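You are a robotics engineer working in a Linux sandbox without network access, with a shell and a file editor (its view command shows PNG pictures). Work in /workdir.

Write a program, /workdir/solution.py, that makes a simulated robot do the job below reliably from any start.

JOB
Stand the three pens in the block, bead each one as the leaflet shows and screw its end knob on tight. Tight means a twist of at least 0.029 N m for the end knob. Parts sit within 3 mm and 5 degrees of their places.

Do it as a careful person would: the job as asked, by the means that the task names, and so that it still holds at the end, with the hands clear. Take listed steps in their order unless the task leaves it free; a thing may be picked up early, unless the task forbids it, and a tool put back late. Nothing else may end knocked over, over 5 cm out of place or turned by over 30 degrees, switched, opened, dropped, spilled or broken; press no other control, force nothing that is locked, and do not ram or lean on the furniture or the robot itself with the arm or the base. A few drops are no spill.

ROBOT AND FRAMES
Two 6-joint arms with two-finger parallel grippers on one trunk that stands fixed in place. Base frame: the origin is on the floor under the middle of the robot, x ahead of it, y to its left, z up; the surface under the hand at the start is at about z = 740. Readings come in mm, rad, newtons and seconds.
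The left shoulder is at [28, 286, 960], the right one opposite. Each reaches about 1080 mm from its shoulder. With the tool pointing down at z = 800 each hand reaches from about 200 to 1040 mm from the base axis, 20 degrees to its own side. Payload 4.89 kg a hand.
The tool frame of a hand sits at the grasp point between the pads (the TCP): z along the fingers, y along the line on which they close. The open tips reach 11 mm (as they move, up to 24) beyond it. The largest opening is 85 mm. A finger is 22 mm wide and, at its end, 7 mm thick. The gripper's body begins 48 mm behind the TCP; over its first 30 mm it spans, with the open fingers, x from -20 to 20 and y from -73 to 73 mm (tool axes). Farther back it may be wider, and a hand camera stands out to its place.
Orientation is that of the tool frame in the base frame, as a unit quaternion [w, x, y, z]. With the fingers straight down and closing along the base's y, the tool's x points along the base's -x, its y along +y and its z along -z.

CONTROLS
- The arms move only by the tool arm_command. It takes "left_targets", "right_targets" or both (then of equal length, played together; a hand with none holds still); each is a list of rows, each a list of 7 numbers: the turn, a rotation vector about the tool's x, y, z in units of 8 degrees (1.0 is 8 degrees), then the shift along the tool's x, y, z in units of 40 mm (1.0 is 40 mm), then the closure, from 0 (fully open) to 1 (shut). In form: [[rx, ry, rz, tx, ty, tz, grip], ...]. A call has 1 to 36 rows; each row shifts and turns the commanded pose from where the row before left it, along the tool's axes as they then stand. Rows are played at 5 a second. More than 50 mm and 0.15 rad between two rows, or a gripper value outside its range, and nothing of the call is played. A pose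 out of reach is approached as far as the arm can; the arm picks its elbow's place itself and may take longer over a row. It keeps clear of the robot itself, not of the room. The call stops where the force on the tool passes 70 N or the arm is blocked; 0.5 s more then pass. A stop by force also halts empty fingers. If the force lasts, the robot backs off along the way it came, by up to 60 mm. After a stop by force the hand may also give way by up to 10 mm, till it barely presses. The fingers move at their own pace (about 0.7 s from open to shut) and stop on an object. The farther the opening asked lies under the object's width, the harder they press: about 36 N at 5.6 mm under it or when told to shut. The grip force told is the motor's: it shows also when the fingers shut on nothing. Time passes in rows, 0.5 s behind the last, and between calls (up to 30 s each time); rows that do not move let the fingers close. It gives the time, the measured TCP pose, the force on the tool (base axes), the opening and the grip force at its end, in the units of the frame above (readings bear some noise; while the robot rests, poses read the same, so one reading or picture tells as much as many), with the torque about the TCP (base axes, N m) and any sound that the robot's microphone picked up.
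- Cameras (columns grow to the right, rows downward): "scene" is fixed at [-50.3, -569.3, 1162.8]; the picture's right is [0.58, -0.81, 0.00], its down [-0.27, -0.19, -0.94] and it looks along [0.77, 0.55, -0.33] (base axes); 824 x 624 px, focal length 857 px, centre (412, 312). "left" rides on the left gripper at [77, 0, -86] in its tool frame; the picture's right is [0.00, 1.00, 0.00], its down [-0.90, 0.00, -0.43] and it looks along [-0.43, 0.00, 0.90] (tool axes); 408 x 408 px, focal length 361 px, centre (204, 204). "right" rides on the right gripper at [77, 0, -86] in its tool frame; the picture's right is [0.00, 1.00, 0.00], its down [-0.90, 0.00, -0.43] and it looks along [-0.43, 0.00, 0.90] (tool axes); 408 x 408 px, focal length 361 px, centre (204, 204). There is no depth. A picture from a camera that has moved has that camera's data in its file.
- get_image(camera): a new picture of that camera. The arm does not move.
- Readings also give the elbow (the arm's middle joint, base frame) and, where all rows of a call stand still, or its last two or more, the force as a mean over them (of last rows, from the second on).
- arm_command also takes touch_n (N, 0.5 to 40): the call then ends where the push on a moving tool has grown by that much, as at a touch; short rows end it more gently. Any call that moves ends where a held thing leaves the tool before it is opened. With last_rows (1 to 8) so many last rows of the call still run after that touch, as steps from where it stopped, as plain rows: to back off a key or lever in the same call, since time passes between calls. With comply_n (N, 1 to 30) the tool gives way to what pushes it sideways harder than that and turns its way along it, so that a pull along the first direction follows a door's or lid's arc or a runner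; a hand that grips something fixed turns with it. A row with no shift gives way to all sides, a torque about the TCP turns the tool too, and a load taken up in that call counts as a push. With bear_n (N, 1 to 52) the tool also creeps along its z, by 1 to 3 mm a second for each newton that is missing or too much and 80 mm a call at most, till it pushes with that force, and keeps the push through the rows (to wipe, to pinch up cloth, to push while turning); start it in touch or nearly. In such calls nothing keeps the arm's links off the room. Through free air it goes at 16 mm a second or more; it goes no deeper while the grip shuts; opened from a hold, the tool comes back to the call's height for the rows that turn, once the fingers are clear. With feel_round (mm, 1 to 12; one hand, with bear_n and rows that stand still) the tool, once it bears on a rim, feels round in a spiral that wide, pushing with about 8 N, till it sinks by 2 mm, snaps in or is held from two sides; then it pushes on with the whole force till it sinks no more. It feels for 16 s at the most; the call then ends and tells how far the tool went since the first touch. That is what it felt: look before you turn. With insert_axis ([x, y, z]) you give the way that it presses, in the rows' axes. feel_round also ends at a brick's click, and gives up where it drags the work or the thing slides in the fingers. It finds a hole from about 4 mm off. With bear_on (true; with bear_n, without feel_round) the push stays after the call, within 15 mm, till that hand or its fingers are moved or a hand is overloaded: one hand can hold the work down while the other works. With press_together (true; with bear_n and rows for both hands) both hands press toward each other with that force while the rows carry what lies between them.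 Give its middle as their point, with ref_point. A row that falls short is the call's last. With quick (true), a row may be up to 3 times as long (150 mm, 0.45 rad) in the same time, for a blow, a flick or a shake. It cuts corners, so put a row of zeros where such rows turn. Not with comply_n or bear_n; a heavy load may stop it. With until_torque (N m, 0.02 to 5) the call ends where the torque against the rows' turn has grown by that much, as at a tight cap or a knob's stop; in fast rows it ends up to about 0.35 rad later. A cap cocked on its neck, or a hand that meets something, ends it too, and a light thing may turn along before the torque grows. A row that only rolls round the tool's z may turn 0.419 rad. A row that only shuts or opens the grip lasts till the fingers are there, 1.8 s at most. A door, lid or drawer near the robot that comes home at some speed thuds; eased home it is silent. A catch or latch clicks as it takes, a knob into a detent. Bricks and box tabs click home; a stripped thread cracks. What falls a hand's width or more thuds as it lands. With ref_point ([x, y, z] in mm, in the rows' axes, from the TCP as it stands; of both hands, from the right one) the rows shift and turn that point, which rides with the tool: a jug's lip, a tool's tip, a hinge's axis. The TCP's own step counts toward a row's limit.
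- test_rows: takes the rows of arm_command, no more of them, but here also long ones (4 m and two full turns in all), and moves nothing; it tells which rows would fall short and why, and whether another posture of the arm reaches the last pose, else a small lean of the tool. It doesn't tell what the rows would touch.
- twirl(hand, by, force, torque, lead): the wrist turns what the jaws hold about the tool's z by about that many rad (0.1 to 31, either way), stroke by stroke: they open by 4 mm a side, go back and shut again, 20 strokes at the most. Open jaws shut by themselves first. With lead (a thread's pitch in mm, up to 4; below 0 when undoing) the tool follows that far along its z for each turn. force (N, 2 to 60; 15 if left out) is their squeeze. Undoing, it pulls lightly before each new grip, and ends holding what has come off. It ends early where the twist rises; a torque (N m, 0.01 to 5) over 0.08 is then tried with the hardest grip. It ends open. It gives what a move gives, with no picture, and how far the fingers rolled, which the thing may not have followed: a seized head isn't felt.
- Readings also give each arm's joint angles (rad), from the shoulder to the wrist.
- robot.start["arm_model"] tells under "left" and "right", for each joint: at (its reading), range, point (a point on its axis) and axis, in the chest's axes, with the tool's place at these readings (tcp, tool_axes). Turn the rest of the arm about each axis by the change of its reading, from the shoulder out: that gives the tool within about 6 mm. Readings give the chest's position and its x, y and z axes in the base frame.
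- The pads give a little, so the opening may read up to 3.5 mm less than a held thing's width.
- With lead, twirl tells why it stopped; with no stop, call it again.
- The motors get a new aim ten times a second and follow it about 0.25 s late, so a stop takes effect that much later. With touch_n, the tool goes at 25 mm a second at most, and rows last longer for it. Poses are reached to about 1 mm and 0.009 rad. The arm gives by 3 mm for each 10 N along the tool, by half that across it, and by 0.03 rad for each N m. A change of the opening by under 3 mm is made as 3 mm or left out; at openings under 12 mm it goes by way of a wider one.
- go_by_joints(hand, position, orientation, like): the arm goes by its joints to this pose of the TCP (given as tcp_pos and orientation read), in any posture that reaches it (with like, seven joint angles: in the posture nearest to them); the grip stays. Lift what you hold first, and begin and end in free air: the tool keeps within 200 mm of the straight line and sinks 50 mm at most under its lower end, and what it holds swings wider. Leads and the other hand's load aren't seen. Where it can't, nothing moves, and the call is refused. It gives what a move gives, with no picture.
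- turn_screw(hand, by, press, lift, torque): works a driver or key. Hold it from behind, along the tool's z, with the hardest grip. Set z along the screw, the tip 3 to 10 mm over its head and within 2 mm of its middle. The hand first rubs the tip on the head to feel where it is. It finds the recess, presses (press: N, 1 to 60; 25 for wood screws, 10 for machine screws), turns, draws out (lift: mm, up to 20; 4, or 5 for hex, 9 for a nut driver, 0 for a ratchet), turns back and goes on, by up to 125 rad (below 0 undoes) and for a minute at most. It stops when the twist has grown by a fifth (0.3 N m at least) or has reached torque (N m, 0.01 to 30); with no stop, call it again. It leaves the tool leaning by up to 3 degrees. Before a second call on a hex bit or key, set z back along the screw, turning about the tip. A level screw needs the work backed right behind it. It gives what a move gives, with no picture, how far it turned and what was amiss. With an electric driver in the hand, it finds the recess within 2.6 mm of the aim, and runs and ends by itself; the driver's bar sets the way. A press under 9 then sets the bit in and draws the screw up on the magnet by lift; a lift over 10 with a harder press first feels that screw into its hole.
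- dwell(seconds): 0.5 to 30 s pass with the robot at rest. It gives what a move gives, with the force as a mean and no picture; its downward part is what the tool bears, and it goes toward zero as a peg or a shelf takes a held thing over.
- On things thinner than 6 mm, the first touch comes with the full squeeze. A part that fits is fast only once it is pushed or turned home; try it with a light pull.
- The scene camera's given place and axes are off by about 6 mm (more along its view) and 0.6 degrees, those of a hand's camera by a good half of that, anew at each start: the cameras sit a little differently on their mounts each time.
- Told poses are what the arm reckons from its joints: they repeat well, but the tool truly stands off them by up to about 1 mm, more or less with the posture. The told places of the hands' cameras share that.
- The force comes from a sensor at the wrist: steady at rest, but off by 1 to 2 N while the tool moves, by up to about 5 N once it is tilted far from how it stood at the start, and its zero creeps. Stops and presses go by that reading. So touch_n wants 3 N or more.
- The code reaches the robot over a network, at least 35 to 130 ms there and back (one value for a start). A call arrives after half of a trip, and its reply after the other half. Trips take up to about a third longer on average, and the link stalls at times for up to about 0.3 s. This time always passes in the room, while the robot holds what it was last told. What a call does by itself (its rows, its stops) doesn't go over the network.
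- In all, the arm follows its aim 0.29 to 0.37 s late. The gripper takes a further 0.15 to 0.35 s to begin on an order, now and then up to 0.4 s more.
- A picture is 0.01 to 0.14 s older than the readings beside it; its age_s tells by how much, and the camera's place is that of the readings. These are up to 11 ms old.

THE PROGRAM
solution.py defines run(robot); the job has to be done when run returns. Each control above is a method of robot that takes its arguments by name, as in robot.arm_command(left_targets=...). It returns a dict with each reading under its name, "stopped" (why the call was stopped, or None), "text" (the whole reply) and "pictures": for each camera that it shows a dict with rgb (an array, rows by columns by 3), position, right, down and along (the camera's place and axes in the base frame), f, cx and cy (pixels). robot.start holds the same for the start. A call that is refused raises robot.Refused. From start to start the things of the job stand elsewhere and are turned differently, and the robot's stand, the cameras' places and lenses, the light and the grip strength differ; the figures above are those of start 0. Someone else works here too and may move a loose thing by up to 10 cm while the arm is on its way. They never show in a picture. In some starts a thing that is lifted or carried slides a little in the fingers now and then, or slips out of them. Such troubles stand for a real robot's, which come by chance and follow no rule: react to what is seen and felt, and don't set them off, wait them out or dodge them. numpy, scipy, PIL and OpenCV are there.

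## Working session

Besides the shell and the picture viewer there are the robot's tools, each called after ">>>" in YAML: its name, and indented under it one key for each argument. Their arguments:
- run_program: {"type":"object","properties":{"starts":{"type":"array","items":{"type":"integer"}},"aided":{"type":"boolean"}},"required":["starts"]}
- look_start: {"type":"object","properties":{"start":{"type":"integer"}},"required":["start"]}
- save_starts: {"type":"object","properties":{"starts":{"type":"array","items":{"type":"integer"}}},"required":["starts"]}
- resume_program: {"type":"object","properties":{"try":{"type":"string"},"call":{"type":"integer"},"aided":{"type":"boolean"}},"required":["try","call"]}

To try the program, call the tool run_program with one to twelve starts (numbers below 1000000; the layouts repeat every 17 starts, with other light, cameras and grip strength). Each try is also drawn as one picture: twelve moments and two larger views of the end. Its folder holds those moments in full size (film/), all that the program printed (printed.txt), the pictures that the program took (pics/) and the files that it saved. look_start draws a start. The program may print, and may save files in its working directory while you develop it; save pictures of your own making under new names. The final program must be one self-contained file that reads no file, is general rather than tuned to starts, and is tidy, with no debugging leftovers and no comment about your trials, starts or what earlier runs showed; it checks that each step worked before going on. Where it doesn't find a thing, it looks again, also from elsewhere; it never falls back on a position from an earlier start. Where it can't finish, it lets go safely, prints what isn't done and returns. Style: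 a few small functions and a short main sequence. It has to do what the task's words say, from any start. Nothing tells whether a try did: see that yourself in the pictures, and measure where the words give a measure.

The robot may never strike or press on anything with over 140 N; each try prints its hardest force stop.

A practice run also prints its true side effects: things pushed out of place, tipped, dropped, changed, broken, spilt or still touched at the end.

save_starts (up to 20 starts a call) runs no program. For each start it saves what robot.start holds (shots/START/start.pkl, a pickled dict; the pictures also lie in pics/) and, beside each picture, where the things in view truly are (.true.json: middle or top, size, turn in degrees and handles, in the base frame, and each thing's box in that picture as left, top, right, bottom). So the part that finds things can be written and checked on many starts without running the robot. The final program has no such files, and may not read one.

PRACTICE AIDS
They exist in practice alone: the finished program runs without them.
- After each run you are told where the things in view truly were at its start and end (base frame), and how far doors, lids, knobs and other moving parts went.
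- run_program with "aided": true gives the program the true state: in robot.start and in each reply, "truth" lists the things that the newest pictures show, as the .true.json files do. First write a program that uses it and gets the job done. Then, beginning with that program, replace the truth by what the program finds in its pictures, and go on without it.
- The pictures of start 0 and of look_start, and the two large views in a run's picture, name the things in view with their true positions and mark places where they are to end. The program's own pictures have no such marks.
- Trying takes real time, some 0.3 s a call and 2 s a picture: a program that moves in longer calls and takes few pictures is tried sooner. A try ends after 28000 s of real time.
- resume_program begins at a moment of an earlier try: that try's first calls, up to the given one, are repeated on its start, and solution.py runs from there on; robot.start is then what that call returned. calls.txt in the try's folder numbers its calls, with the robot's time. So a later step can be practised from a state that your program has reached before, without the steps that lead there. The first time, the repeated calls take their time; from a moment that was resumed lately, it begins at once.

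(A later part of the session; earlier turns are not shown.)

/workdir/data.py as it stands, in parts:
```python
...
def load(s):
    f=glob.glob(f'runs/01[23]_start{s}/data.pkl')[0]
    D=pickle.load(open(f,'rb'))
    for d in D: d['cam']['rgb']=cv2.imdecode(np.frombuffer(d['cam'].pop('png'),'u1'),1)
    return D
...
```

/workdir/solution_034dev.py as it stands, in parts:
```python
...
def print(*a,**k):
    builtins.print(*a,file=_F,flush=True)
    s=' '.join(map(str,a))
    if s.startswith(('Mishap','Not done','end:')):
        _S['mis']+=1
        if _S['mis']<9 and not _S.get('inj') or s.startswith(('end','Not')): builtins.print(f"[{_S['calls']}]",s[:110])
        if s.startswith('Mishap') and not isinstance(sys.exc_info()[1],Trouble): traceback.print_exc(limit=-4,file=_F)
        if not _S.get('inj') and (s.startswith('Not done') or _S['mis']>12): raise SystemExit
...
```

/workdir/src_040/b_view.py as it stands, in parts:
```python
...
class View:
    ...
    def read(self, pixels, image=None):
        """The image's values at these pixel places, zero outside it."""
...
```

View /workdir/v/end40_a.png

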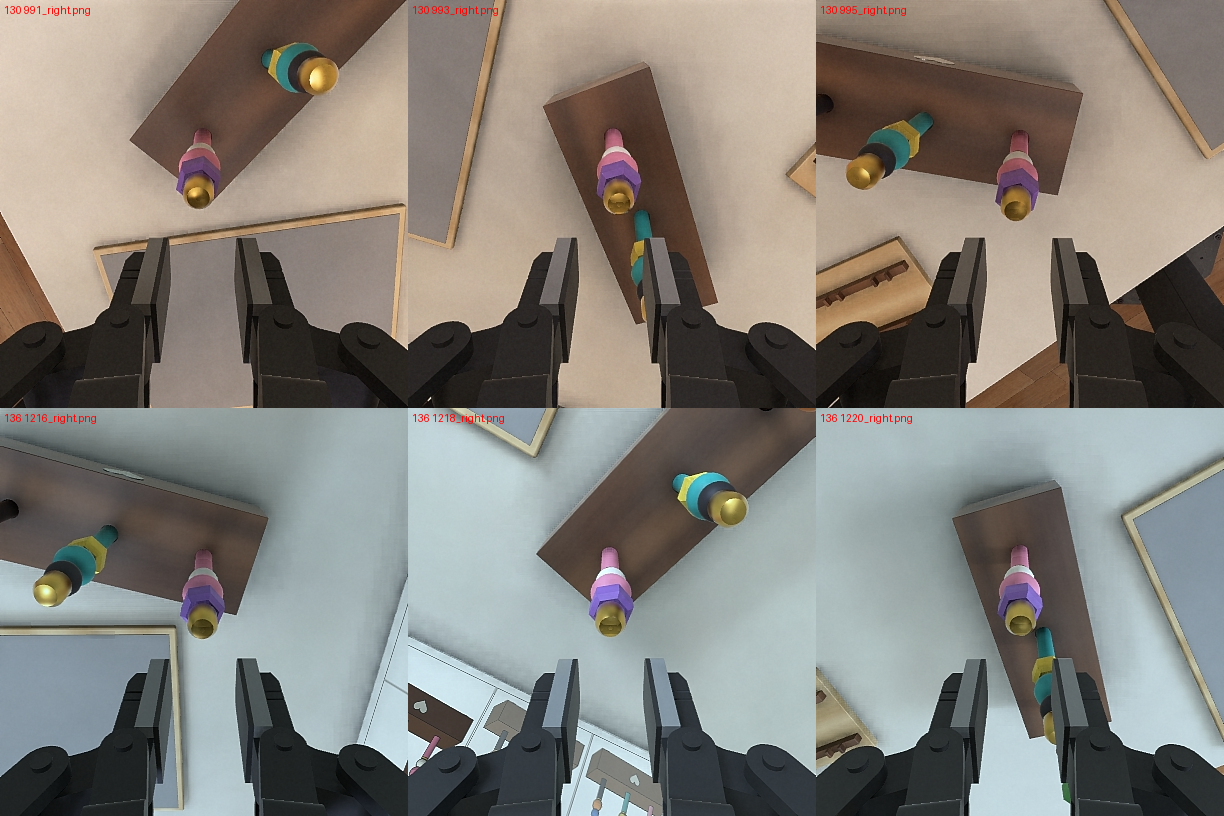

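View /workdir/v/end40_all.png

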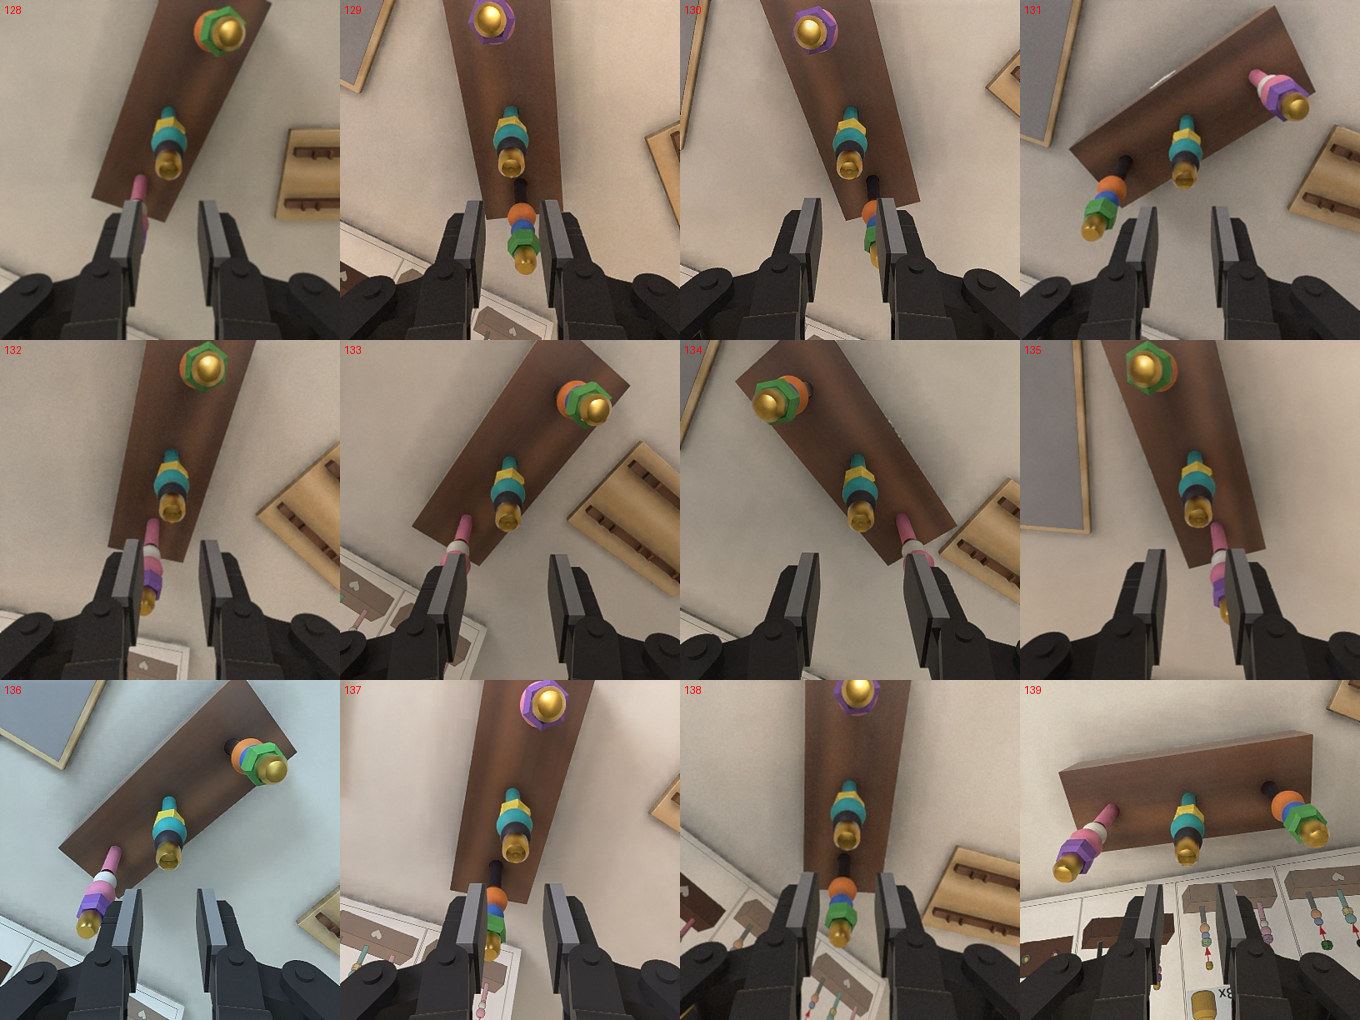

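>>> run_program:
  starts: [140,141,142,143,144,145,146,147,148,149,150,151]
  aided: false

```text
start 140: the program ran to its end; ended at 2104 s after 903 calls; force stops 0; side effects: none; picture: runs/041_start140/film.png
truly, at the start (base frame, mm): pen block middle [669.0, 79.0, 763.0], turned -82.0 degrees; beadable pen middle [699.0, 290.0, 761.0], turned -92.0 degrees; small bead middle [524.0, -189.0, 755.0], turned -166.0 degrees; large bead middle [589.0, 3.0, 750.0], turned 42.0 degrees; hexagon bead middle [679.0, -228.0, 755.0], turned 90.0 degrees; beadable pen middle [697.0, 237.0, 761.0], turned -92.0 degrees; hexagon bead middle [718.0, -38.0, 749.0], turned -177.0 degrees; large bead middle [679.0, -168.0, 757.0], turned 90.0 degrees; small bead middle [619.0, -169.0, 755.0], turned 90.0 degrees; beadable pen middle [701.0, 342.0, 761.0], turned -92.0 degrees; large bead middle [619.0, -229.0, 757.0], turned 90.0 degrees; small bead middle [707.0, -92.0, 755.0], turned -176.0 degrees; hexagon bead middle [658.0, -134.0, 755.0], turned 7.0 degrees; end knob middle [559.0, -109.0, 755.0], turned 90.0 degrees; end knob middle [559.0, -169.0, 755.0], turned 90.0 degrees; end knob middle [559.0, -229.0, 755.0], turned 90.0 degrees
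truly, at the end (base frame, mm): pen block middle [668.0, 80.0, 763.0], turned -82.0 degrees; beadable pen middle [660.0, 141.0, 814.0], turned -113.0 degrees; small bead middle [660.0, 140.0, 836.0], turned 35.0 degrees; large bead middle [660.0, 140.0, 852.0], turned 58.0 degrees; hexagon bead middle [660.0, 140.0, 868.0], turned 173.0 degrees; beadable pen middle [669.0, 79.0, 814.0], turned -94.0 degrees; hexagon bead middle [668.0, 79.0, 836.0], turned -8.0 degrees; large bead middle [669.0, 79.0, 852.0], turned 142.0 degrees; small bead middle [669.0, 79.0, 868.0], turned 154.0 degrees; beadable pen middle [677.0, 18.0, 814.0], turned -98.0 degrees; large bead middle [677.0, 18.0, 838.0], turned 147.0 degrees; small bead middle [678.0, 18.0, 854.0], turned -120.0 degrees; hexagon bead middle [678.0, 18.0, 868.0], turned 45.0 degrees; end knob middle [678.0, 17.0, 882.0], turned 120.0 degrees; end knob middle [660.0, 140.0, 882.0], turned 121.0 degrees; end knob middle [669.0, 79.0, 882.0], turned 109.0 degrees

start 141: the program ran to its end; ended at 2037 s after 887 calls; force stops 0; side effects: none; picture: runs/041_start141/film.png
truly, at the start (base frame, mm): pen block middle [760.0, 93.0, 763.0], turned -128.0 degrees; beadable pen middle [739.0, 296.0, 761.0], turned -80.0 degrees; small bead middle [734.0, -190.0, 755.0], turned -145.0 degrees; large bead middle [639.0, -51.0, 757.0], turned -88.0 degrees; hexagon bead middle [682.0, -224.0, 755.0], turned 88.0 degrees; beadable pen middle [749.0, 243.0, 761.0], turned -80.0 degrees; hexagon bead middle [674.0, -84.0, 755.0], turned -170.0 degrees; large bead middle [685.0, -164.0, 757.0], turned 88.0 degrees; small bead middle [653.0, -166.0, 755.0], turned -171.0 degrees; beadable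 pen middle [730.0, 347.0, 761.0], turned -80.0 degrees; large bead middle [609.0, -215.0, 757.0], turned -67.0 degrees; small bead middle [700.0, -23.0, 747.0], turned 177.0 degrees; hexagon bead middle [757.0, -22.0, 747.0], turned 173.0 degrees; end knob middle [567.0, -99.0, 755.0], turned 88.0 degrees; end knob middle [565.0, -159.0, 755.0], turned 88.0 degrees; end knob middle [562.0, -219.0, 755.0], turned 88.0 degrees
truly, at the end (base frame, mm): pen block middle [760.0, 93.0, 763.0], turned -128.0 degrees; beadable pen middle [798.0, 141.0, 814.0], turned -114.0 degrees; small bead middle [799.0, 141.0, 836.0], turned 169.0 degrees; large bead middle [798.0, 141.0, 852.0], turned -92.0 degrees; hexagon bead middle [798.0, 140.0, 868.0], turned 68.0 degrees; beadable pen middle [760.0, 92.0, 814.0], turned -114.0 degrees; hexagon bead middle [760.0, 92.0, 836.0], turned -133.0 degrees; large bead middle [760.0, 92.0, 852.0], turned 87.0 degrees; small bead middle [761.0, 92.0, 868.0], turned -114.0 degrees; beadable pen middle [721.0, 44.0, 814.0], turned -116.0 degrees; large bead middle [721.0, 44.0, 838.0], turned -5.0 degrees; small bead middle [721.0, 43.0, 854.0], turned 120.0 degrees; hexagon bead middle [721.0, 43.0, 868.0], turned -136.0 degrees; end knob middle [721.0, 43.0, 882.0], turned 111.0 degrees; end knob middle [761.0, 92.0, 882.0], turned 88.0 degrees; end knob middle [798.0, 140.0, 882.0], turned 138.0 degrees

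start 142: the program ran to its end; ended at 1940 s after 835 calls; force stops 0; side effects: none; picture: runs/041_start142/film.png
truly, at the start (base frame, mm): pen block middle [623.0, 9.0, 763.0], turned -58.0 degrees; beadable pen middle [593.0, 222.0, 761.0], turned -98.0 degrees; small bead middle [673.0, -321.0, 755.0], turned -88.0 degrees; large bead middle [536.0, -210.0, 757.0], turned -12.0 degrees; hexagon bead middle [608.0, -330.0, 755.0], turned 90.0 degrees; beadable pen middle [585.0, 170.0, 761.0], turned -98.0 degrees; hexagon bead middle [463.0, -142.0, 749.0], turned -175.0 degrees; large bead middle [608.0, -270.0, 757.0], turned 90.0 degrees; small bead middle [548.0, -270.0, 755.0], turned 90.0 degrees; beadable pen middle [600.0, 274.0, 761.0], turned -98.0 degrees; large bead middle [548.0, -330.0, 757.0], turned 90.0 degrees; small bead middle [448.0, -209.0, 754.0], turned 180.0 degrees; hexagon bead middle [604.0, -118.0, 747.0], turned -67.0 degrees; end knob middle [487.0, -211.0, 755.0], turned 90.0 degrees; end knob middle [488.0, -271.0, 755.0], turned 90.0 degrees; end knob middle [488.0, -331.0, 755.0], turned 90.0 degrees
truly, at the end (base frame, mm): pen block middle [623.0, 9.0, 763.0], turned -58.0 degrees; beadable pen middle [590.0, 60.0, 814.0], turned -127.0 degrees; small bead middle [589.0, 60.0, 836.0], turned -8.0 degrees; large bead middle [590.0, 59.0, 852.0], turned 53.0 degrees; hexagon bead middle [590.0, 59.0, 868.0], turned 171.0 degrees; beadable pen middle [623.0, 8.0, 814.0], turned -67.0 degrees; hexagon bead middle [624.0, 9.0, 836.0], turned 166.0 degrees; large bead middle [624.0, 8.0, 852.0], turned 154.0 degrees; small bead middle [623.0, 8.0, 868.0], turned 149.0 degrees; beadable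 pen middle [656.0, -43.0, 814.0], turned -84.0 degrees; large bead middle [655.0, -43.0, 838.0], turned 158.0 degrees; small bead middle [656.0, -42.0, 854.0], turned -154.0 degrees; hexagon bead middle [656.0, -42.0, 868.0], turned -79.0 degrees; end knob middle [656.0, -42.0, 882.0], turned 124.0 degrees; end knob middle [624.0, 8.0, 882.0], turned 121.0 degrees; end knob middle [589.0, 59.0, 882.0], turned 161.0 degrees

start 143: the program ran to its end; ended at 2024 s after 858 calls; force stops 0; side effects: none; picture: runs/041_start143/film.png
truly, at the start (base frame, mm): pen block middle [758.0, 63.0, 763.0], turned 150.0 degrees; beadable pen middle [716.0, 270.0, 761.0], turned -91.0 degrees; small bead middle [766.0, -237.0, 755.0], turned -148.0 degrees; large bead middle [656.0, -71.0, 749.0], turned -96.0 degrees; hexagon bead middle [700.0, -273.0, 755.0], turned 95.0 degrees; beadable pen middle [715.0, 217.0, 761.0], turned -91.0 degrees; hexagon bead middle [749.0, -119.0, 755.0], turned 109.0 degrees; large bead middle [695.0, -213.0, 757.0], turned 95.0 degrees; small bead middle [606.0, -187.0, 755.0], turned 167.0 degrees; beadable pen middle [718.0, 322.0, 761.0], turned -91.0 degrees; large bead middle [640.0, -278.0, 757.0], turned 95.0 degrees; small bead middle [598.0, -119.0, 755.0], turned 179.0 degrees; hexagon bead middle [646.0, -153.0, 755.0], turned -18.0 degrees; end knob middle [517.0, -81.0, 746.0], turned -123.0 degrees; end knob middle [576.0, -223.0, 755.0], turned 95.0 degrees; end knob middle [581.0, -283.0, 755.0], turned 95.0 degrees
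truly, at the end (base frame, mm): pen block middle [757.0, 65.0, 763.0], turned 149.0 degrees; beadable pen middle [809.0, 32.0, 814.0], turned -99.0 degrees; small bead middle [809.0, 31.0, 836.0], turned -103.0 degrees; large bead middle [809.0, 31.0, 852.0], turned -65.0 degrees; hexagon bead middle [809.0, 30.0, 868.0], turned 161.0 degrees; beadable pen middle [757.0, 64.0, 814.0], turned -98.0 degrees; hexagon bead middle [757.0, 64.0, 836.0], turned 164.0 degrees; large bead middle [756.0, 64.0, 852.0], turned 146.0 degrees; small bead middle [757.0, 64.0, 868.0], turned -129.0 degrees; beadable pen middle [704.0, 96.0, 814.0], turned -113.0 degrees; large bead middle [703.0, 96.0, 838.0], turned 147.0 degrees; small bead middle [703.0, 96.0, 854.0], turned -129.0 degrees; hexagon bead middle [703.0, 96.0, 868.0], turned 49.0 degrees; end knob middle [703.0, 96.0, 882.0], turned 170.0 degrees; end knob middle [809.0, 31.0, 882.0], turned 121.0 degrees; end knob middle [757.0, 64.0, 882.0], turned 100.0 degrees

start 144: the program ran to its end; ended at 2748 s after 1155 calls; force stops 0; side effects: none; picture: runs/041_start144/film.png
truly, at the start (base frame, mm): pen block middle [614.0, -48.0, 763.0], turned -15.0 degrees; beadable pen middle [622.0, 187.0, 761.0], turned -89.0 degrees; small bead middle [669.0, -378.0, 755.0], turned 90.0 degrees; large bead middle [555.0, -222.0, 757.0], turned -89.0 degrees; hexagon bead middle [609.0, -378.0, 755.0], turned 90.0 degrees; beadable pen middle [623.0, 134.0, 761.0], turned -89.0 degrees; hexagon bead middle [467.0, -196.0, 749.0], turned 179.0 degrees; large bead middle [609.0, -318.0, 757.0], turned 90.0 degrees; small bead middle [549.0, -318.0, 755.0], turned 90.0 degrees; beadable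 pen middle [621.0, 239.0, 761.0], turned -89.0 degrees; large bead middle [569.0, -382.0, 757.0], turned 71.0 degrees; small bead middle [590.0, -230.0, 755.0], turned -174.0 degrees; hexagon bead middle [651.0, -192.0, 749.0], turned 176.0 degrees; end knob middle [488.0, -258.0, 755.0], turned 90.0 degrees; end knob middle [489.0, -318.0, 755.0], turned 90.0 degrees; end knob middle [489.0, -378.0, 755.0], turned 90.0 degrees
truly, at the end (base frame, mm): pen block middle [614.0, -48.0, 763.0], turned -15.0 degrees; beadable pen middle [553.0, -32.0, 814.0], turned -131.0 degrees; small bead middle [553.0, -33.0, 836.0], turned 178.0 degrees; large bead middle [553.0, -33.0, 852.0], turned -63.0 degrees; hexagon bead middle [553.0, -33.0, 868.0], turned 163.0 degrees; beadable pen middle [613.0, -48.0, 814.0], turned -170.0 degrees; hexagon bead middle [613.0, -48.0, 836.0], turned -136.0 degrees; large bead middle [613.0, -49.0, 852.0], turned 66.0 degrees; small bead middle [612.0, -49.0, 868.0], turned 160.0 degrees; beadable pen middle [673.0, -64.0, 814.0], turned -173.0 degrees; large bead middle [672.0, -64.0, 838.0], turned 175.0 degrees; small bead middle [672.0, -64.0, 854.0], turned -135.0 degrees; hexagon bead middle [672.0, -64.0, 868.0], turned 39.0 degrees; end knob middle [553.0, -33.0, 882.0], turned 28.0 degrees; end knob middle [612.0, -48.0, 882.0], turned 119.0 degrees; end knob middle [672.0, -64.0, 882.0], turned 140.0 degrees
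Mishap: the right arm stopped in row 17 (right hand): the held thing left the tool; the commanded pose is now the measured one
Mishap: the right arm stopped in row 21 (right hand): the held thing left the tool; the commanded pose is now the measured one
Mishap: the right arm stopped in row 19 (right hand): the held thing left the tool; the commanded pose is now the measured one
Mishap: the brass part has slid in the fingers

start 145: the program ran to its end; ended at 1862 s after 778 calls; force stops 0; side effects: none; picture: runs/041_start145/film.png
truly, at the start (base frame, mm): pen block middle [664.0, -29.0, 763.0], turned 180.0 degrees; beadable pen middle [676.0, 184.0, 761.0], turned -68.0 degrees; small bead middle [686.0, -378.0, 755.0], turned 85.0 degrees; large bead middle [498.0, -197.0, 757.0], turned -171.0 degrees; hexagon bead middle [615.0, -376.0, 755.0], turned 144.0 degrees; beadable pen middle [696.0, 135.0, 761.0], turned -68.0 degrees; hexagon bead middle [699.0, -220.0, 755.0], turned -106.0 degrees; large bead middle [632.0, -313.0, 757.0], turned 85.0 degrees; small bead middle [478.0, -328.0, 755.0], turned -60.0 degrees; beadable pen middle [656.0, 232.0, 761.0], turned -68.0 degrees; large bead middle [543.0, -351.0, 757.0], turned -149.0 degrees; small bead middle [551.0, -231.0, 755.0], turned -24.0 degrees; hexagon bead middle [692.0, -318.0, 755.0], turned 85.0 degrees; end knob middle [518.0, -243.0, 755.0], turned 85.0 degrees; end knob middle [513.0, -302.0, 755.0], turned 85.0 degrees; end knob middle [507.0, -362.0, 755.0], turned 85.0 degrees
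truly, at the end (base frame, mm): pen block middle [665.0, -29.0, 763.0], turned 180.0 degrees; beadable pen middle [727.0, -31.0, 814.0], turned -132.0 degrees; small bead middle [727.0, -31.0, 836.0], turned 175.0 degrees; large bead middle [727.0, -31.0, 852.0], turned -124.0 degrees; hexagon bead middle [727.0, -32.0, 868.0], turned -143.0 degrees; beadable pen middle [664.0, -30.0, 814.0], turned -113.0 degrees; hexagon bead middle [664.0, -30.0, 836.0], turned -79.0 degrees; large bead middle [664.0, -30.0, 852.0], turned 145.0 degrees; small bead middle [664.0, -31.0, 868.0], turned 23.0 degrees; beadable pen middle [602.0, -30.0, 814.0], turned -131.0 degrees; large bead middle [602.0, -29.0, 838.0], turned -37.0 degrees; small bead middle [601.0, -30.0, 854.0], turned 90.0 degrees; hexagon bead middle [601.0, -30.0, 868.0], turned 163.0 degrees; end knob middle [727.0, -32.0, 882.0], turned 114.0 degrees; end knob middle [601.0, -30.0, 882.0], turned 134.0 degrees; end knob middle [664.0, -30.0, 882.0], turned 111.0 degrees

start 146: the program ran to its end; ended at 2036 s after 855 calls; force stops 0; side effects: none; picture: runs/041_start146/film.png
truly, at the start (base frame, mm): pen block middle [608.0, -77.0, 763.0], turned 37.0 degrees; beadable pen middle [590.0, 139.0, 761.0], turned -121.0 degrees; small bead middle [586.0, -360.0, 755.0], turned 180.0 degrees; large bead middle [598.0, -150.0, 750.0], turned 7.0 degrees; hexagon bead middle [556.0, -369.0, 755.0], turned 89.0 degrees; beadable pen middle [563.0, 94.0, 761.0], turned -121.0 degrees; hexagon bead middle [469.0, -298.0, 755.0], turned -99.0 degrees; large bead middle [557.0, -309.0, 757.0], turned 89.0 degrees; small bead middle [383.0, -222.0, 747.0], turned -73.0 degrees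; beadable pen middle [617.0, 183.0, 761.0], turned -121.0 degrees; large bead middle [471.0, -374.0, 757.0], turned 29.0 degrees; small bead middle [471.0, -199.0, 755.0], turned -71.0 degrees; hexagon bead middle [607.0, -271.0, 755.0], turned 66.0 degrees; end knob middle [438.0, -247.0, 755.0], turned 89.0 degrees; end knob middle [437.0, -307.0, 755.0], turned 89.0 degrees; end knob middle [436.0, -367.0, 755.0], turned 89.0 degrees
truly, at the end (base frame, mm): pen block middle [608.0, -76.0, 763.0], turned 37.0 degrees; beadable pen middle [559.0, -113.0, 814.0], turned -131.0 degrees; small bead middle [559.0, -113.0, 836.0], turned -56.0 degrees; large bead middle [560.0, -113.0, 852.0], turned -100.0 degrees; hexagon bead middle [559.0, -113.0, 868.0], turned 154.0 degrees; beadable pen middle [608.0, -77.0, 814.0], turned -129.0 degrees; hexagon bead middle [608.0, -77.0, 836.0], turned 40.0 degrees; large bead middle [608.0, -77.0, 852.0], turned 133.0 degrees; small bead middle [607.0, -77.0, 868.0], turned 82.0 degrees; beadable pen middle [657.0, -39.0, 814.0], turned -141.0 degrees; large bead middle [657.0, -38.0, 838.0], turned 58.0 degrees; small bead middle [657.0, -38.0, 854.0], turned -35.0 degrees; hexagon bead middle [657.0, -39.0, 868.0], turned 104.0 degrees; end knob middle [559.0, -113.0, 882.0], turned 130.0 degrees; end knob middle [608.0, -77.0, 882.0], turned 114.0 degrees; end knob middle [657.0, -39.0, 882.0], turned 142.0 degrees

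start 147: the program ran to its end; ended at 2386 s after 1014 calls; force stops 0; side effects: none; picture: runs/041_start147/film.png
truly, at the start (base frame, mm): pen block middle [729.0, -69.0, 763.0], turned 35.0 degrees; beadable pen middle [676.0, 129.0, 761.0], turned -109.0 degrees; small bead middle [654.0, -334.0, 755.0], turned 160.0 degrees; large bead middle [712.0, -255.0, 757.0], turned 86.0 degrees; hexagon bead middle [703.0, -375.0, 755.0], turned 86.0 degrees; beadable pen middle [659.0, 79.0, 761.0], turned -109.0 degrees; hexagon bead middle [771.0, -234.0, 755.0], turned 40.0 degrees; large bead middle [584.0, -270.0, 757.0], turned 91.0 degrees; small bead middle [544.0, -196.0, 747.0], turned 134.0 degrees; beadable pen middle [693.0, 178.0, 761.0], turned -109.0 degrees; large bead middle [548.0, -351.0, 757.0], turned -17.0 degrees; small bead middle [761.0, -277.0, 755.0], turned 119.0 degrees; hexagon bead middle [631.0, -287.0, 755.0], turned -62.0 degrees; end knob middle [627.0, -182.0, 747.0], turned 63.0 degrees; end knob middle [588.0, -306.0, 755.0], turned 86.0 degrees; end knob middle [583.0, -366.0, 755.0], turned 86.0 degrees
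truly, at the end (base frame, mm): pen block middle [729.0, -70.0, 763.0], turned 35.0 degrees; beadable pen middle [678.0, -106.0, 814.0], turned -131.0 degrees; large bead middle [679.0, -106.0, 852.0], turned 137.0 degrees; hexagon bead middle [678.0, -106.0, 868.0], turned 154.0 degrees; beadable pen middle [728.0, -70.0, 814.0], turned -126.0 degrees; hexagon bead middle [728.0, -70.0, 836.0], turned 99.0 degrees; large bead middle [728.0, -71.0, 852.0], turned 141.0 degrees; small bead middle [728.0, -71.0, 868.0], turned 102.0 degrees; beadable pen middle [779.0, -34.0, 814.0], turned -142.0 degrees; large bead middle [779.0, -35.0, 838.0], turned -63.0 degrees; hexagon bead middle [779.0, -34.0, 868.0], turned -22.0 degrees; end knob middle [779.0, -34.0, 882.0], turned 117.0 degrees; end knob middle [678.0, -106.0, 882.0], turned 122.0 degrees; end knob middle [728.0, -71.0, 882.0], turned 120.0 degrees; pen rest middle [660.0, 134.0, 751.0], turned -109.0 degrees; bead board middle [683.0, -316.0, 744.0], turned -93.0 degrees
Mishap: the brass part has slid in the fingers

start 148: the program ran to its end; ended at 3973 s after 1758 calls; force stops 0; side effects: none; picture: runs/041_start148/film.png
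truly, at the start (base frame, mm): pen block middle [683.0, 15.0, 763.0], turned -31.0 degrees; beadable pen middle [696.0, 236.0, 761.0], turned -84.0 degrees; small bead middle [659.0, -253.0, 755.0], turned -132.0 degrees; large bead middle [595.0, -112.0, 757.0], turned 94.0 degrees; hexagon bead middle [477.0, -244.0, 747.0], turned -109.0 degrees; beadable pen middle [701.0, 183.0, 761.0], turned -84.0 degrees; hexagon bead middle [513.0, -202.0, 755.0], turned -139.0 degrees; large bead middle [670.0, -210.0, 757.0], turned 93.0 degrees; small bead middle [610.0, -213.0, 755.0], turned 93.0 degrees; beadable pen middle [691.0, 288.0, 761.0], turned -84.0 degrees; large bead middle [612.0, -273.0, 757.0], turned 93.0 degrees; small bead middle [538.0, -126.0, 755.0], turned -74.0 degrees; hexagon bead middle [719.0, -177.0, 755.0], turned -161.0 degrees; end knob middle [547.0, -156.0, 755.0], turned 93.0 degrees; end knob middle [550.0, -216.0, 755.0], turned 93.0 degrees; end knob middle [552.0, -276.0, 755.0], turned 93.0 degrees
truly, at the end (base frame, mm): pen block middle [686.0, 15.0, 763.0], turned -31.0 degrees; beadable pen middle [633.0, 48.0, 814.0], turned -112.0 degrees; small bead middle [632.0, 48.0, 836.0], turned -57.0 degrees; large bead middle [633.0, 48.0, 852.0], turned 147.0 degrees; hexagon bead middle [632.0, 48.0, 868.0], turned -72.0 degrees; beadable pen middle [687.0, 16.0, 814.0], turned -36.0 degrees; hexagon bead middle [687.0, 15.0, 836.0], turned 105.0 degrees; large bead middle [688.0, 16.0, 852.0], turned 44.0 degrees; small bead middle [687.0, 16.0, 868.0], turned 149.0 degrees; beadable pen middle [739.0, -16.0, 814.0], turned 157.0 degrees; large bead middle [738.0, -16.0, 838.0], turned 144.0 degrees; small bead middle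 [738.0, -17.0, 854.0], turned -21.0 degrees; hexagon bead middle [738.0, -17.0, 868.0], turned -78.0 degrees; end knob middle [688.0, 16.0, 882.0], turned 101.0 degrees; end knob middle [738.0, -16.0, 882.0], turned 112.0 degrees; end knob middle [633.0, 48.0, 882.0], turned 133.0 degrees
Mishap: the white has moved
Mishap: the teal bead has turned in the fingers
Mishap: the brass part does not go onto the teal pen
Mishap: the brass part will not stand upright
Mishap: the brass part will not stand upright
Mishap: the brass part will not stand upright

start 149: the program ran to its end; ended at 2110 s after 882 calls; force stops 0; side effects: none; picture: runs/041_start149/film.png
truly, at the start (base frame, mm): pen block middle [589.0, 70.0, 763.0], turned -162.0 degrees; beadable pen middle [585.0, 266.0, 761.0], turned -100.0 degrees; small bead middle [605.0, -284.0, 755.0], turned -90.0 degrees; large bead middle [464.0, -137.0, 757.0], turned 114.0 degrees; hexagon bead middle [550.0, -275.0, 755.0], turned 90.0 degrees; beadable pen middle [576.0, 214.0, 761.0], turned -100.0 degrees; hexagon bead middle [522.0, -180.0, 755.0], turned -150.0 degrees; large bead middle [550.0, -215.0, 757.0], turned 90.0 degrees; small bead middle [490.0, -215.0, 755.0], turned 90.0 degrees; beadable pen middle [594.0, 318.0, 761.0], turned -100.0 degrees; large bead middle [516.0, -281.0, 757.0], turned 94.0 degrees; small bead middle [570.0, -56.0, 747.0], turned 47.0 degrees; hexagon bead middle [375.0, -238.0, 749.0], turned -87.0 degrees; end knob middle [419.0, -144.0, 755.0], turned 42.0 degrees; end knob middle [430.0, -215.0, 755.0], turned 90.0 degrees; end knob middle [430.0, -275.0, 755.0], turned 90.0 degrees
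truly, at the end (base frame, mm): pen block middle [591.0, 70.0, 763.0], turned -163.0 degrees; beadable pen middle [650.0, 88.0, 814.0], turned -115.0 degrees; small bead middle [650.0, 88.0, 836.0], turned -29.0 degrees; large bead middle [650.0, 88.0, 852.0], turned 149.0 degrees; hexagon bead middle [650.0, 88.0, 868.0], turned 169.0 degrees; beadable pen middle [591.0, 69.0, 814.0], turned -99.0 degrees; hexagon bead middle [591.0, 69.0, 836.0], turned -72.0 degrees; large bead middle [592.0, 69.0, 852.0], turned 154.0 degrees; small bead middle [592.0, 68.0, 868.0], turned 155.0 degrees; beadable pen middle [532.0, 52.0, 814.0], turned -132.0 degrees; large bead middle [533.0, 53.0, 838.0], turned -113.0 degrees; small bead middle [533.0, 53.0, 854.0], turned 8.0 degrees; hexagon bead middle [533.0, 54.0, 868.0], turned -8.0 degrees; end knob middle [533.0, 53.0, 882.0], turned 89.0 degrees; end knob middle [650.0, 88.0, 882.0], turned 130.0 degrees; end knob middle [592.0, 68.0, 882.0], turned 139.0 degrees
Mishap: the blue bead has turned in the fingers

start 150: the program ran to its end; ended at 2263 s after 972 calls; force stops 0; side effects: none; picture: runs/041_start150/film.png
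truly, at the start (base frame, mm): pen block middle [665.0, 167.0, 763.0], turned 179.0 degrees; beadable pen middle [662.0, 336.0, 761.0], turned -92.0 degrees; small bead middle [648.0, -178.0, 755.0], turned 85.0 degrees; large bead middle [582.0, -54.0, 757.0], turned 76.0 degrees; hexagon bead middle [589.0, -173.0, 755.0], turned 85.0 degrees; beadable pen middle [660.0, 283.0, 761.0], turned -92.0 degrees; hexagon bead middle [647.0, 13.0, 749.0], turned 180.0 degrees; large bead middle [551.0, -121.0, 757.0], turned -168.0 degrees; small bead middle [510.0, -113.0, 755.0], turned -117.0 degrees; beadable pen middle [664.0, 388.0, 761.0], turned -92.0 degrees; large bead middle [529.0, -168.0, 757.0], turned 85.0 degrees; small bead middle [528.0, -3.0, 755.0], turned 137.0 degrees; hexagon bead middle [586.0, -7.0, 755.0], turned 162.0 degrees; end knob middle [491.0, -17.0, 755.0], turned -124.0 degrees; end knob middle [474.0, -103.0, 755.0], turned 85.0 degrees; end knob middle [469.0, -162.0, 755.0], turned 85.0 degrees
truly, at the end (base frame, mm): pen block middle [665.0, 168.0, 763.0], turned 179.0 degrees; beadable pen middle [727.0, 166.0, 814.0], turned -131.0 degrees; small bead middle [727.0, 166.0, 836.0], turned 135.0 degrees; large bead middle [726.0, 166.0, 852.0], turned 135.0 degrees; hexagon bead middle [726.0, 166.0, 868.0], turned 127.0 degrees; beadable pen middle [666.0, 167.0, 814.0], turned -112.0 degrees; hexagon bead middle [666.0, 167.0, 836.0], turned -65.0 degrees; large bead middle [666.0, 167.0, 852.0], turned -143.0 degrees; small bead middle [666.0, 167.0, 868.0], turned -157.0 degrees; beadable pen middle [603.0, 168.0, 814.0], turned -115.0 degrees; large bead middle [603.0, 167.0, 838.0], turned 134.0 degrees; end knob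 middle [666.0, 167.0, 882.0], turned 115.0 degrees; end knob middle [727.0, 166.0, 882.0], turned 136.0 degrees; pen rest middle [646.0, 338.0, 751.0], turned -92.0 degrees; bead board middle [570.0, -111.0, 744.0], turned -95.0 degrees; heart block middle [710.0, -335.0, 756.0], turned -82.0 degrees
Mishap: the blue bead has turned in the fingers
Mishap: the black bead has turned in the fingers

start 151: the program ran to its end; ended at 2103 s after 890 calls; force stops 0; side effects: none; picture: runs/041_start151/film.png
truly, at the start (base frame, mm): pen block middle [688.0, 89.0, 763.0], turned -113.0 degrees; beadable pen middle [713.0, 303.0, 761.0], turned -94.0 degrees; small bead middle [706.0, -208.0, 755.0], turned -129.0 degrees; large bead middle [697.0, -64.0, 757.0], turned -130.0 degrees; hexagon bead middle [657.0, -219.0, 755.0], turned 88.0 degrees; beadable pen middle [710.0, 250.0, 761.0], turned -94.0 degrees; hexagon bead middle [556.0, -56.0, 755.0], turned -171.0 degrees; large bead middle [659.0, -159.0, 757.0], turned 88.0 degrees; small bead middle [574.0, -169.0, 755.0], turned -23.0 degrees; beadable pen middle [717.0, 354.0, 761.0], turned -94.0 degrees; large bead middle [597.0, -217.0, 757.0], turned 88.0 degrees; small bead middle [629.0, -75.0, 755.0], turned -164.0 degrees; hexagon bead middle [488.0, -167.0, 749.0], turned 85.0 degrees; end knob middle [542.0, -94.0, 755.0], turned 88.0 degrees; end knob middle [539.0, -154.0, 755.0], turned 88.0 degrees; end knob middle [537.0, -214.0, 755.0], turned 88.0 degrees
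truly, at the end (base frame, mm): pen block middle [687.0, 88.0, 763.0], turned -113.0 degrees; beadable pen middle [711.0, 145.0, 814.0], turned -117.0 degrees; small bead middle [711.0, 145.0, 836.0], turned -58.0 degrees; large bead middle [711.0, 144.0, 852.0], turned -86.0 degrees; hexagon bead middle [711.0, 143.0, 868.0], turned 169.0 degrees; beadable pen middle [688.0, 88.0, 814.0], turned -99.0 degrees; hexagon bead middle [687.0, 87.0, 836.0], turned -76.0 degrees; large bead middle [688.0, 87.0, 852.0], turned 23.0 degrees; small bead middle [688.0, 87.0, 868.0], turned 34.0 degrees; beadable pen middle [664.0, 31.0, 814.0], turned -115.0 degrees; large bead middle [664.0, 31.0, 838.0], turned 148.0 degrees; small bead middle [664.0, 30.0, 854.0], turned -119.0 degrees; hexagon bead middle [664.0, 31.0, 868.0], turned -15.0 degrees; end knob middle [664.0, 31.0, 882.0], turned 121.0 degrees; end knob middle [711.0, 144.0, 882.0], turned 128.0 degrees; end knob middle [688.0, 87.0, 882.0], turned 102.0 degrees
Mishap: the teal bead has turned in the fingers
```

```bash
cd /workdir && grep -l "Not done" runs/041_start*/printed.txt; python - <<'E'
import glob,os,re,json
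from PIL import Image, ImageDraw
def pics(s):
    return sorted(glob.glob(f'runs/041_start{s}/pics/*.png'),key=lambda p:int(os.path.basename(p).split('_')[0]))
im=Image.new('RGB',(300*4,300*4))
for i,s in enumerate(range(140,152)):
    p=Image.open(pics(s)[-2]).convert('RGB').resize((300,300)); ImageDraw.Draw(p).text((4,4),str(s),fill='red')
    im.paste(p,(300*(i%4),300*(i//4)))
for i,(s,k) in enumerate(((147,-8),(147,-5),(150,-8),(150,-7))):
    p=Image.open(pics(s)[k]).convert('RGB').resize((300,300)); ImageDraw.Draw(p).text((4,4),f'{s} {k}',fill='red')
    im.paste(p,(300*i,900))
im.save('v/end41_all.png')
f=pics(148); print(len(f)); 
print(open(f[10].replace('.png','.json')).read()[:600])
E
```

```text
457
{"position": [482.3, -90.1, 1143.1], "right": [0.0015, 1.0, 0.001], "down": [0.995, -0.0016, 0.0993], "along": [0.0993, 0.0009, -0.995], "f": 361.2, "cx": 204.0, "cy": 204.0, "age_s": 0.035}
```

View /workdir/v/end41_all.png

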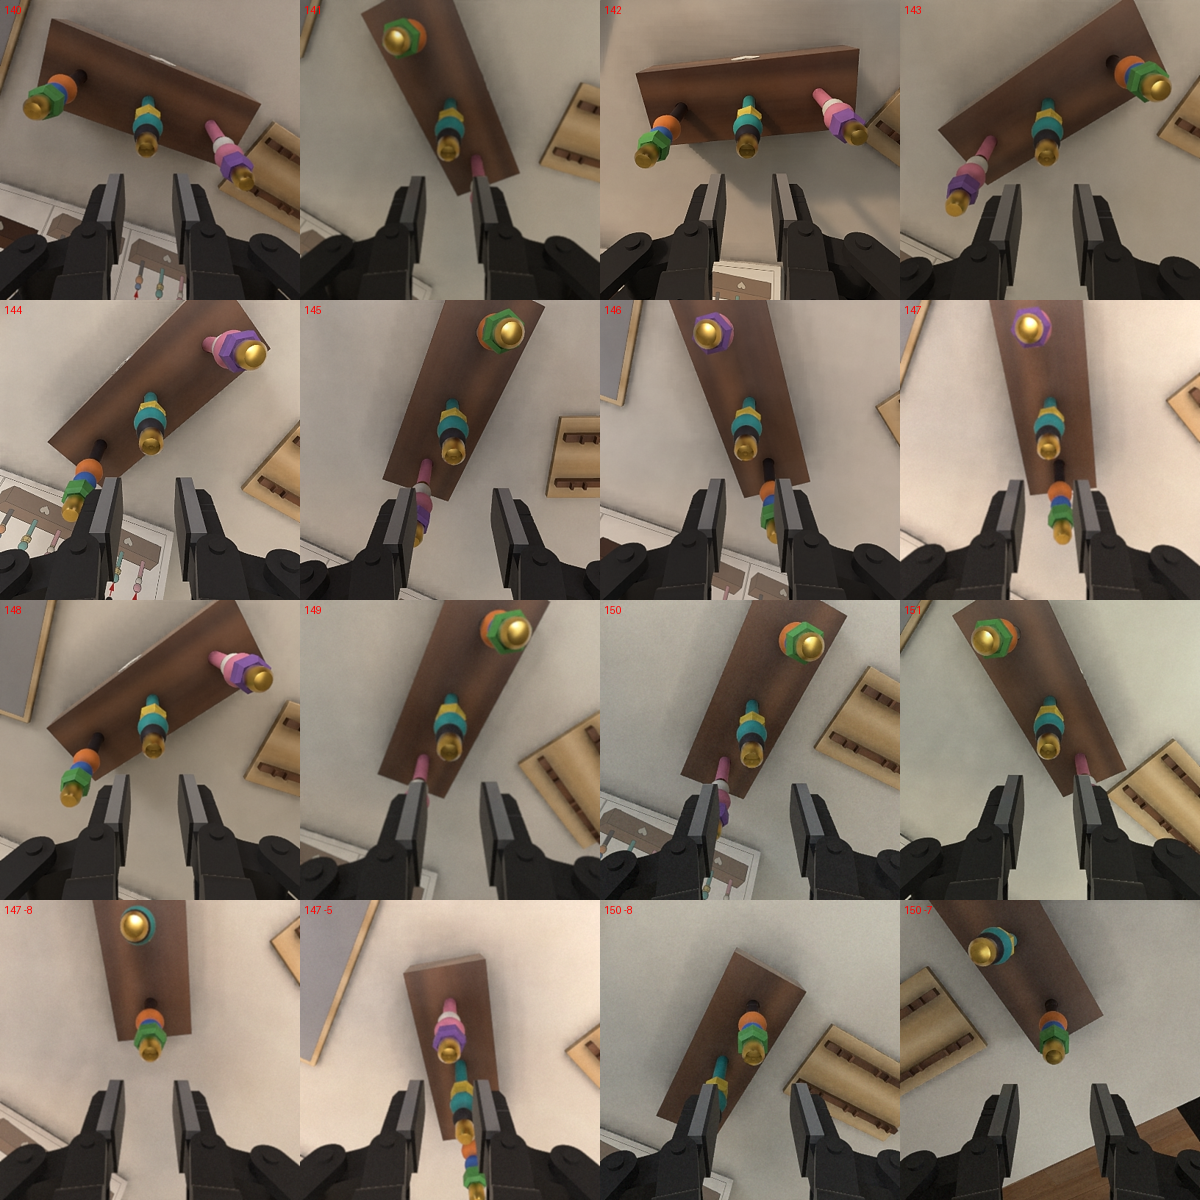

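View /workdir/runs/041_start148/film.png

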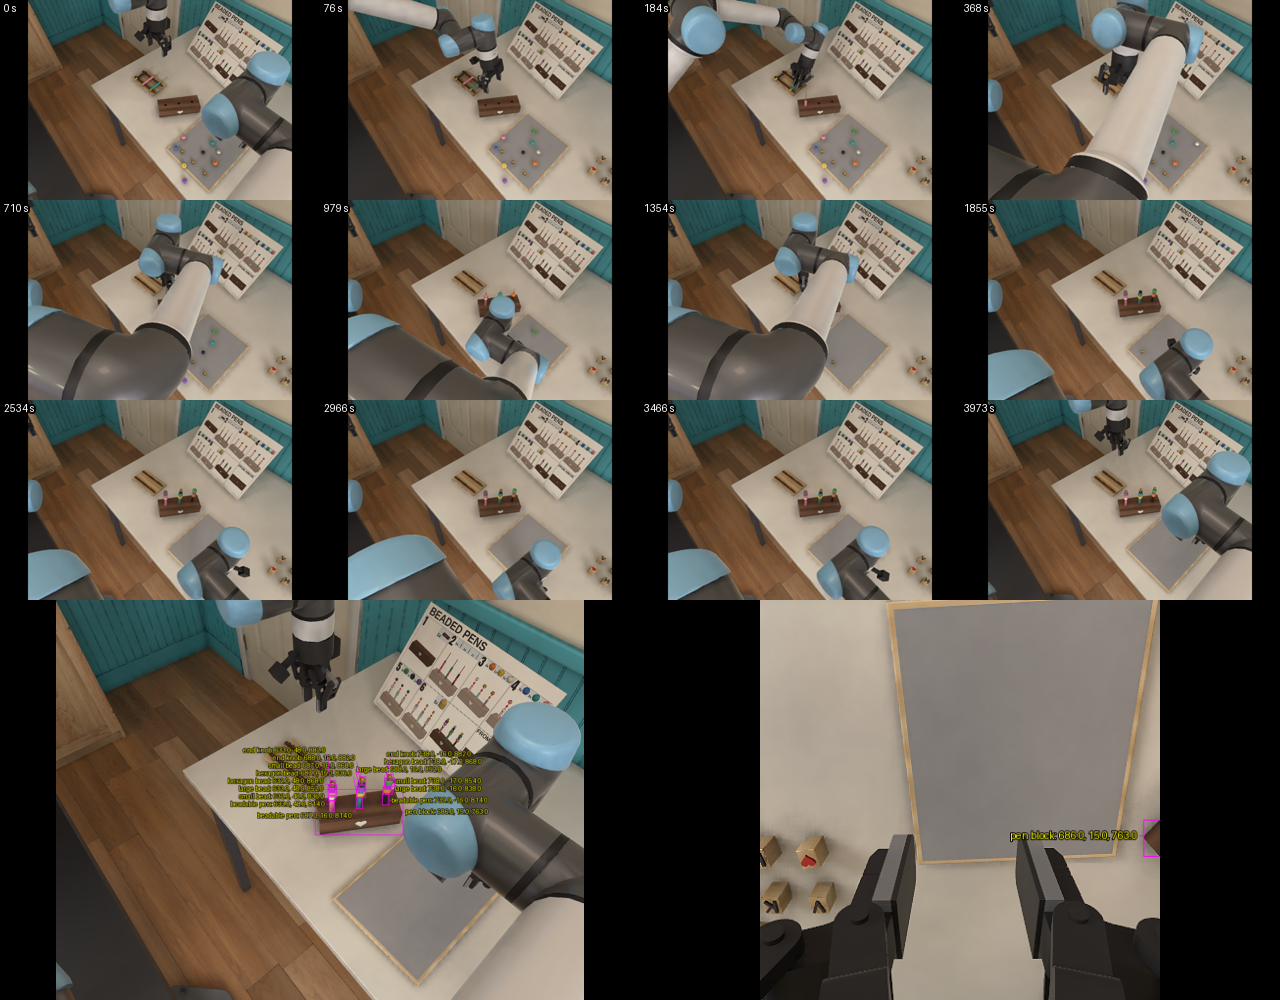

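```bash
cd /workdir && python - <<'E'
import glob,os,re,json
import numpy as np
from PIL import Image, ImageDraw
s=148
f=sorted(glob.glob(f'runs/041_start{s}/pics/*.png'),key=lambda p:int(os.path.basename(p).split('_')[0]))
calls=[l.split() for l in open(f'runs/041_start{s}/calls.txt')]
gi=[c for c in calls if c[3]=='get_image']
print(len(gi),len(f))
f=f[len(f)-len(gi):]
rows=[]
for c,p in zip(gi,f):
    j=json.load(open(p.replace('.png','.json')))
    t=float(c[1])
    pos=np.array(j['position']);al=np.array(j['along'])
    hit=pos+al*(755-pos[2])/al[2]
    if 1700<t<3700: rows.append((c[0],t,p,pos,hit))
for r in rows[:200:1]:
    if 2300<r[1]<2900: print(r[0],r[1],os.path.basename(r[2]),r[3].round(),r[4].round())
E
```

```text
454 457
1071 2419.0 1142_right.png [ 682.   79. 1015.] [693. -44. 755.]
1073 2423.8 1144_right.png [ 636.  -21. 1015.] [738.  50. 755.]
1075 2428.6 1146_right.png [ 744.  -11. 1015.] [633.  43. 755.]
1079 2439.4 1150_right.png [ 563. -228.  909.] [ 538. -296.  755.]
1081 2444.2 1152_right.png [ 464. -307.  909.] [ 537. -296.  755.]
1083 2449.0 1154_right.png [ 583. -352.  909.] [ 537. -295.  755.]
1086 2457.1 1157_right.png [ 450. -302.  906.] [ 522. -304.  755.]
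1098 2482.0 1169_right.png [ 570. -237.  909.] [ 542. -305.  755.]
1100 2486.8 1171_right.png [ 470. -314.  909.] [ 544. -304.  755.]
1102 2491.6 1173_right.png [ 587. -362.  909.] [ 541. -303.  755.]
1105 2499.8 1176_right.png [ 450. -303.  905.] [ 522. -304.  755.]
1117 2524.3 1188_right.png [ 571. -238.  909.] [ 543. -305.  755.]
1119 2529.1 1190_right.png [ 471. -314.  910.] [ 544. -304.  755.]
1121 2533.9 1193_right.png [ 587. -362.  910.] [ 542. -304.  755.]
1124 2542.1 1196_right.png [ 449. -303.  906.] [ 521. -303.  755.]
1136 2566.8 1208_right.png [ 571. -237.  909.] [ 542. -305.  755.]
1138 2571.6 1210_right.png [ 470. -314.  909.] [ 543. -305.  755.]
1140 2576.4 1212_right.png [ 587. -362.  909.] [ 542. -304.  755.]
1143 2584.6 1215_right.png [ 451. -304.  906.] [ 523. -304.  755.]
1155 2608.9 1227_right.png [ 571. -238.  910.] [ 543. -305.  755.]
1157 2613.7 1229_right.png [ 471. -314.  910.] [ 543. -304.  755.]
1159 2618.4 1231_right.png [ 587. -362.  909.] [ 542. -304.  755.]
1162 2626.9 1234_right.png [ 451. -304.  906.] [ 523. -305.  755.]
1174 2651.5 1246_right.png [ 570. -237.  909.] [ 542. -305.  755.]
1176 2656.1 1248_right.png [ 470. -315.  910.] [ 542. -304.  755.]
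1178 2660.9 1250_right.png [ 588. -362.  909.] [ 542. -304.  755.]
1181 2669.6 1254_right.png [ 451. -303.  906.] [ 523. -304.  755.]
1193 2693.8 1266_right.png [ 570. -238.  910.] [ 542. -305.  755.]
1195 2698.6 1268_right.png [ 470. -314.  910.] [ 544. -304.  755.]
1197 2703.4 1270_right.png [ 587. -363.  909.] [ 542. -304.  755.]
1200 2712.0 1273_right.png [ 450. -304.  906.] [ 523. -305.  755.]
1215 2741.2 1288_right.png [ 761.   45. 1015.] [721. -72. 755.]
1217 2746.0 1290_right.png [ 680.  -27. 1016.] [800.  -2. 755.]
1219 2750.8 1292_right.png [ 783.  -62. 1015.] [701.  31. 755.]
1224 2761.6 1297_left.png [ 488.  259. 1144.] [518. 240. 755.]
1226 2764.0 1299_left.png [ 629.  310. 1119.] [747. 242. 755.]
1228 2766.8 1301_left.png [ 629.   70. 1120.] [747.   2. 755.]
1230 2769.2 1303_left.png [ 488.   19. 1143.] [520.   0. 755.]
1234 2777.6 1307_right.png [ 489. -560. 1144.] [ 521. -580.  755.]
1236 2780.0 1309_right.png [ 630. -509. 1122.] [ 748. -576.  755.]
1238 2782.8 1311_right.png [ 629. -280. 1121.] [ 748. -347.  755.]
1240 2785.2 1313_right.png [ 487. -331. 1144.] [ 522. -349.  755.]
1242 2787.8 1315_right.png [ 487. -122. 1144.] [ 521. -139.  755.]
1244 2790.2 1317_right.png [ 630.  -70. 1121.] [ 748. -137.  755.]
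1246 2795.3 1319_right.png [ 716.  124. 1023.] [683.   1. 755.]
1248 2800.1 1321_right.png [ 580.  -12. 1023.] [702.  20. 755.]
1250 2804.9 1323_right.png [ 766.  -64. 1022.] [676.  27. 755.]
1254 2817.3 1328_right.png [ 586. -250.  910.] [ 536. -305.  755.]
1256 2822.1 1330_right.png [ 466. -289.  910.] [ 538. -304.  755.]
1258 2826.9 1332_right.png [ 559. -373.  910.] [ 537. -303.  755.]
1261 2835.2 1335_right.png [ 451. -304.  907.] [ 524. -305.  755.]
1273 2860.0 1347_right.png [ 592. -249.  909.] [ 542. -304.  755.]
1275 2864.6 1349_right.png [ 471. -289.  909.] [ 543. -305.  755.]
1277 2869.4 1351_right.png [ 564. -374.  909.] [ 542. -303.  755.]
1280 2877.4 1354_right.png [ 450. -303.  906.] [ 522. -304.  755.]
```

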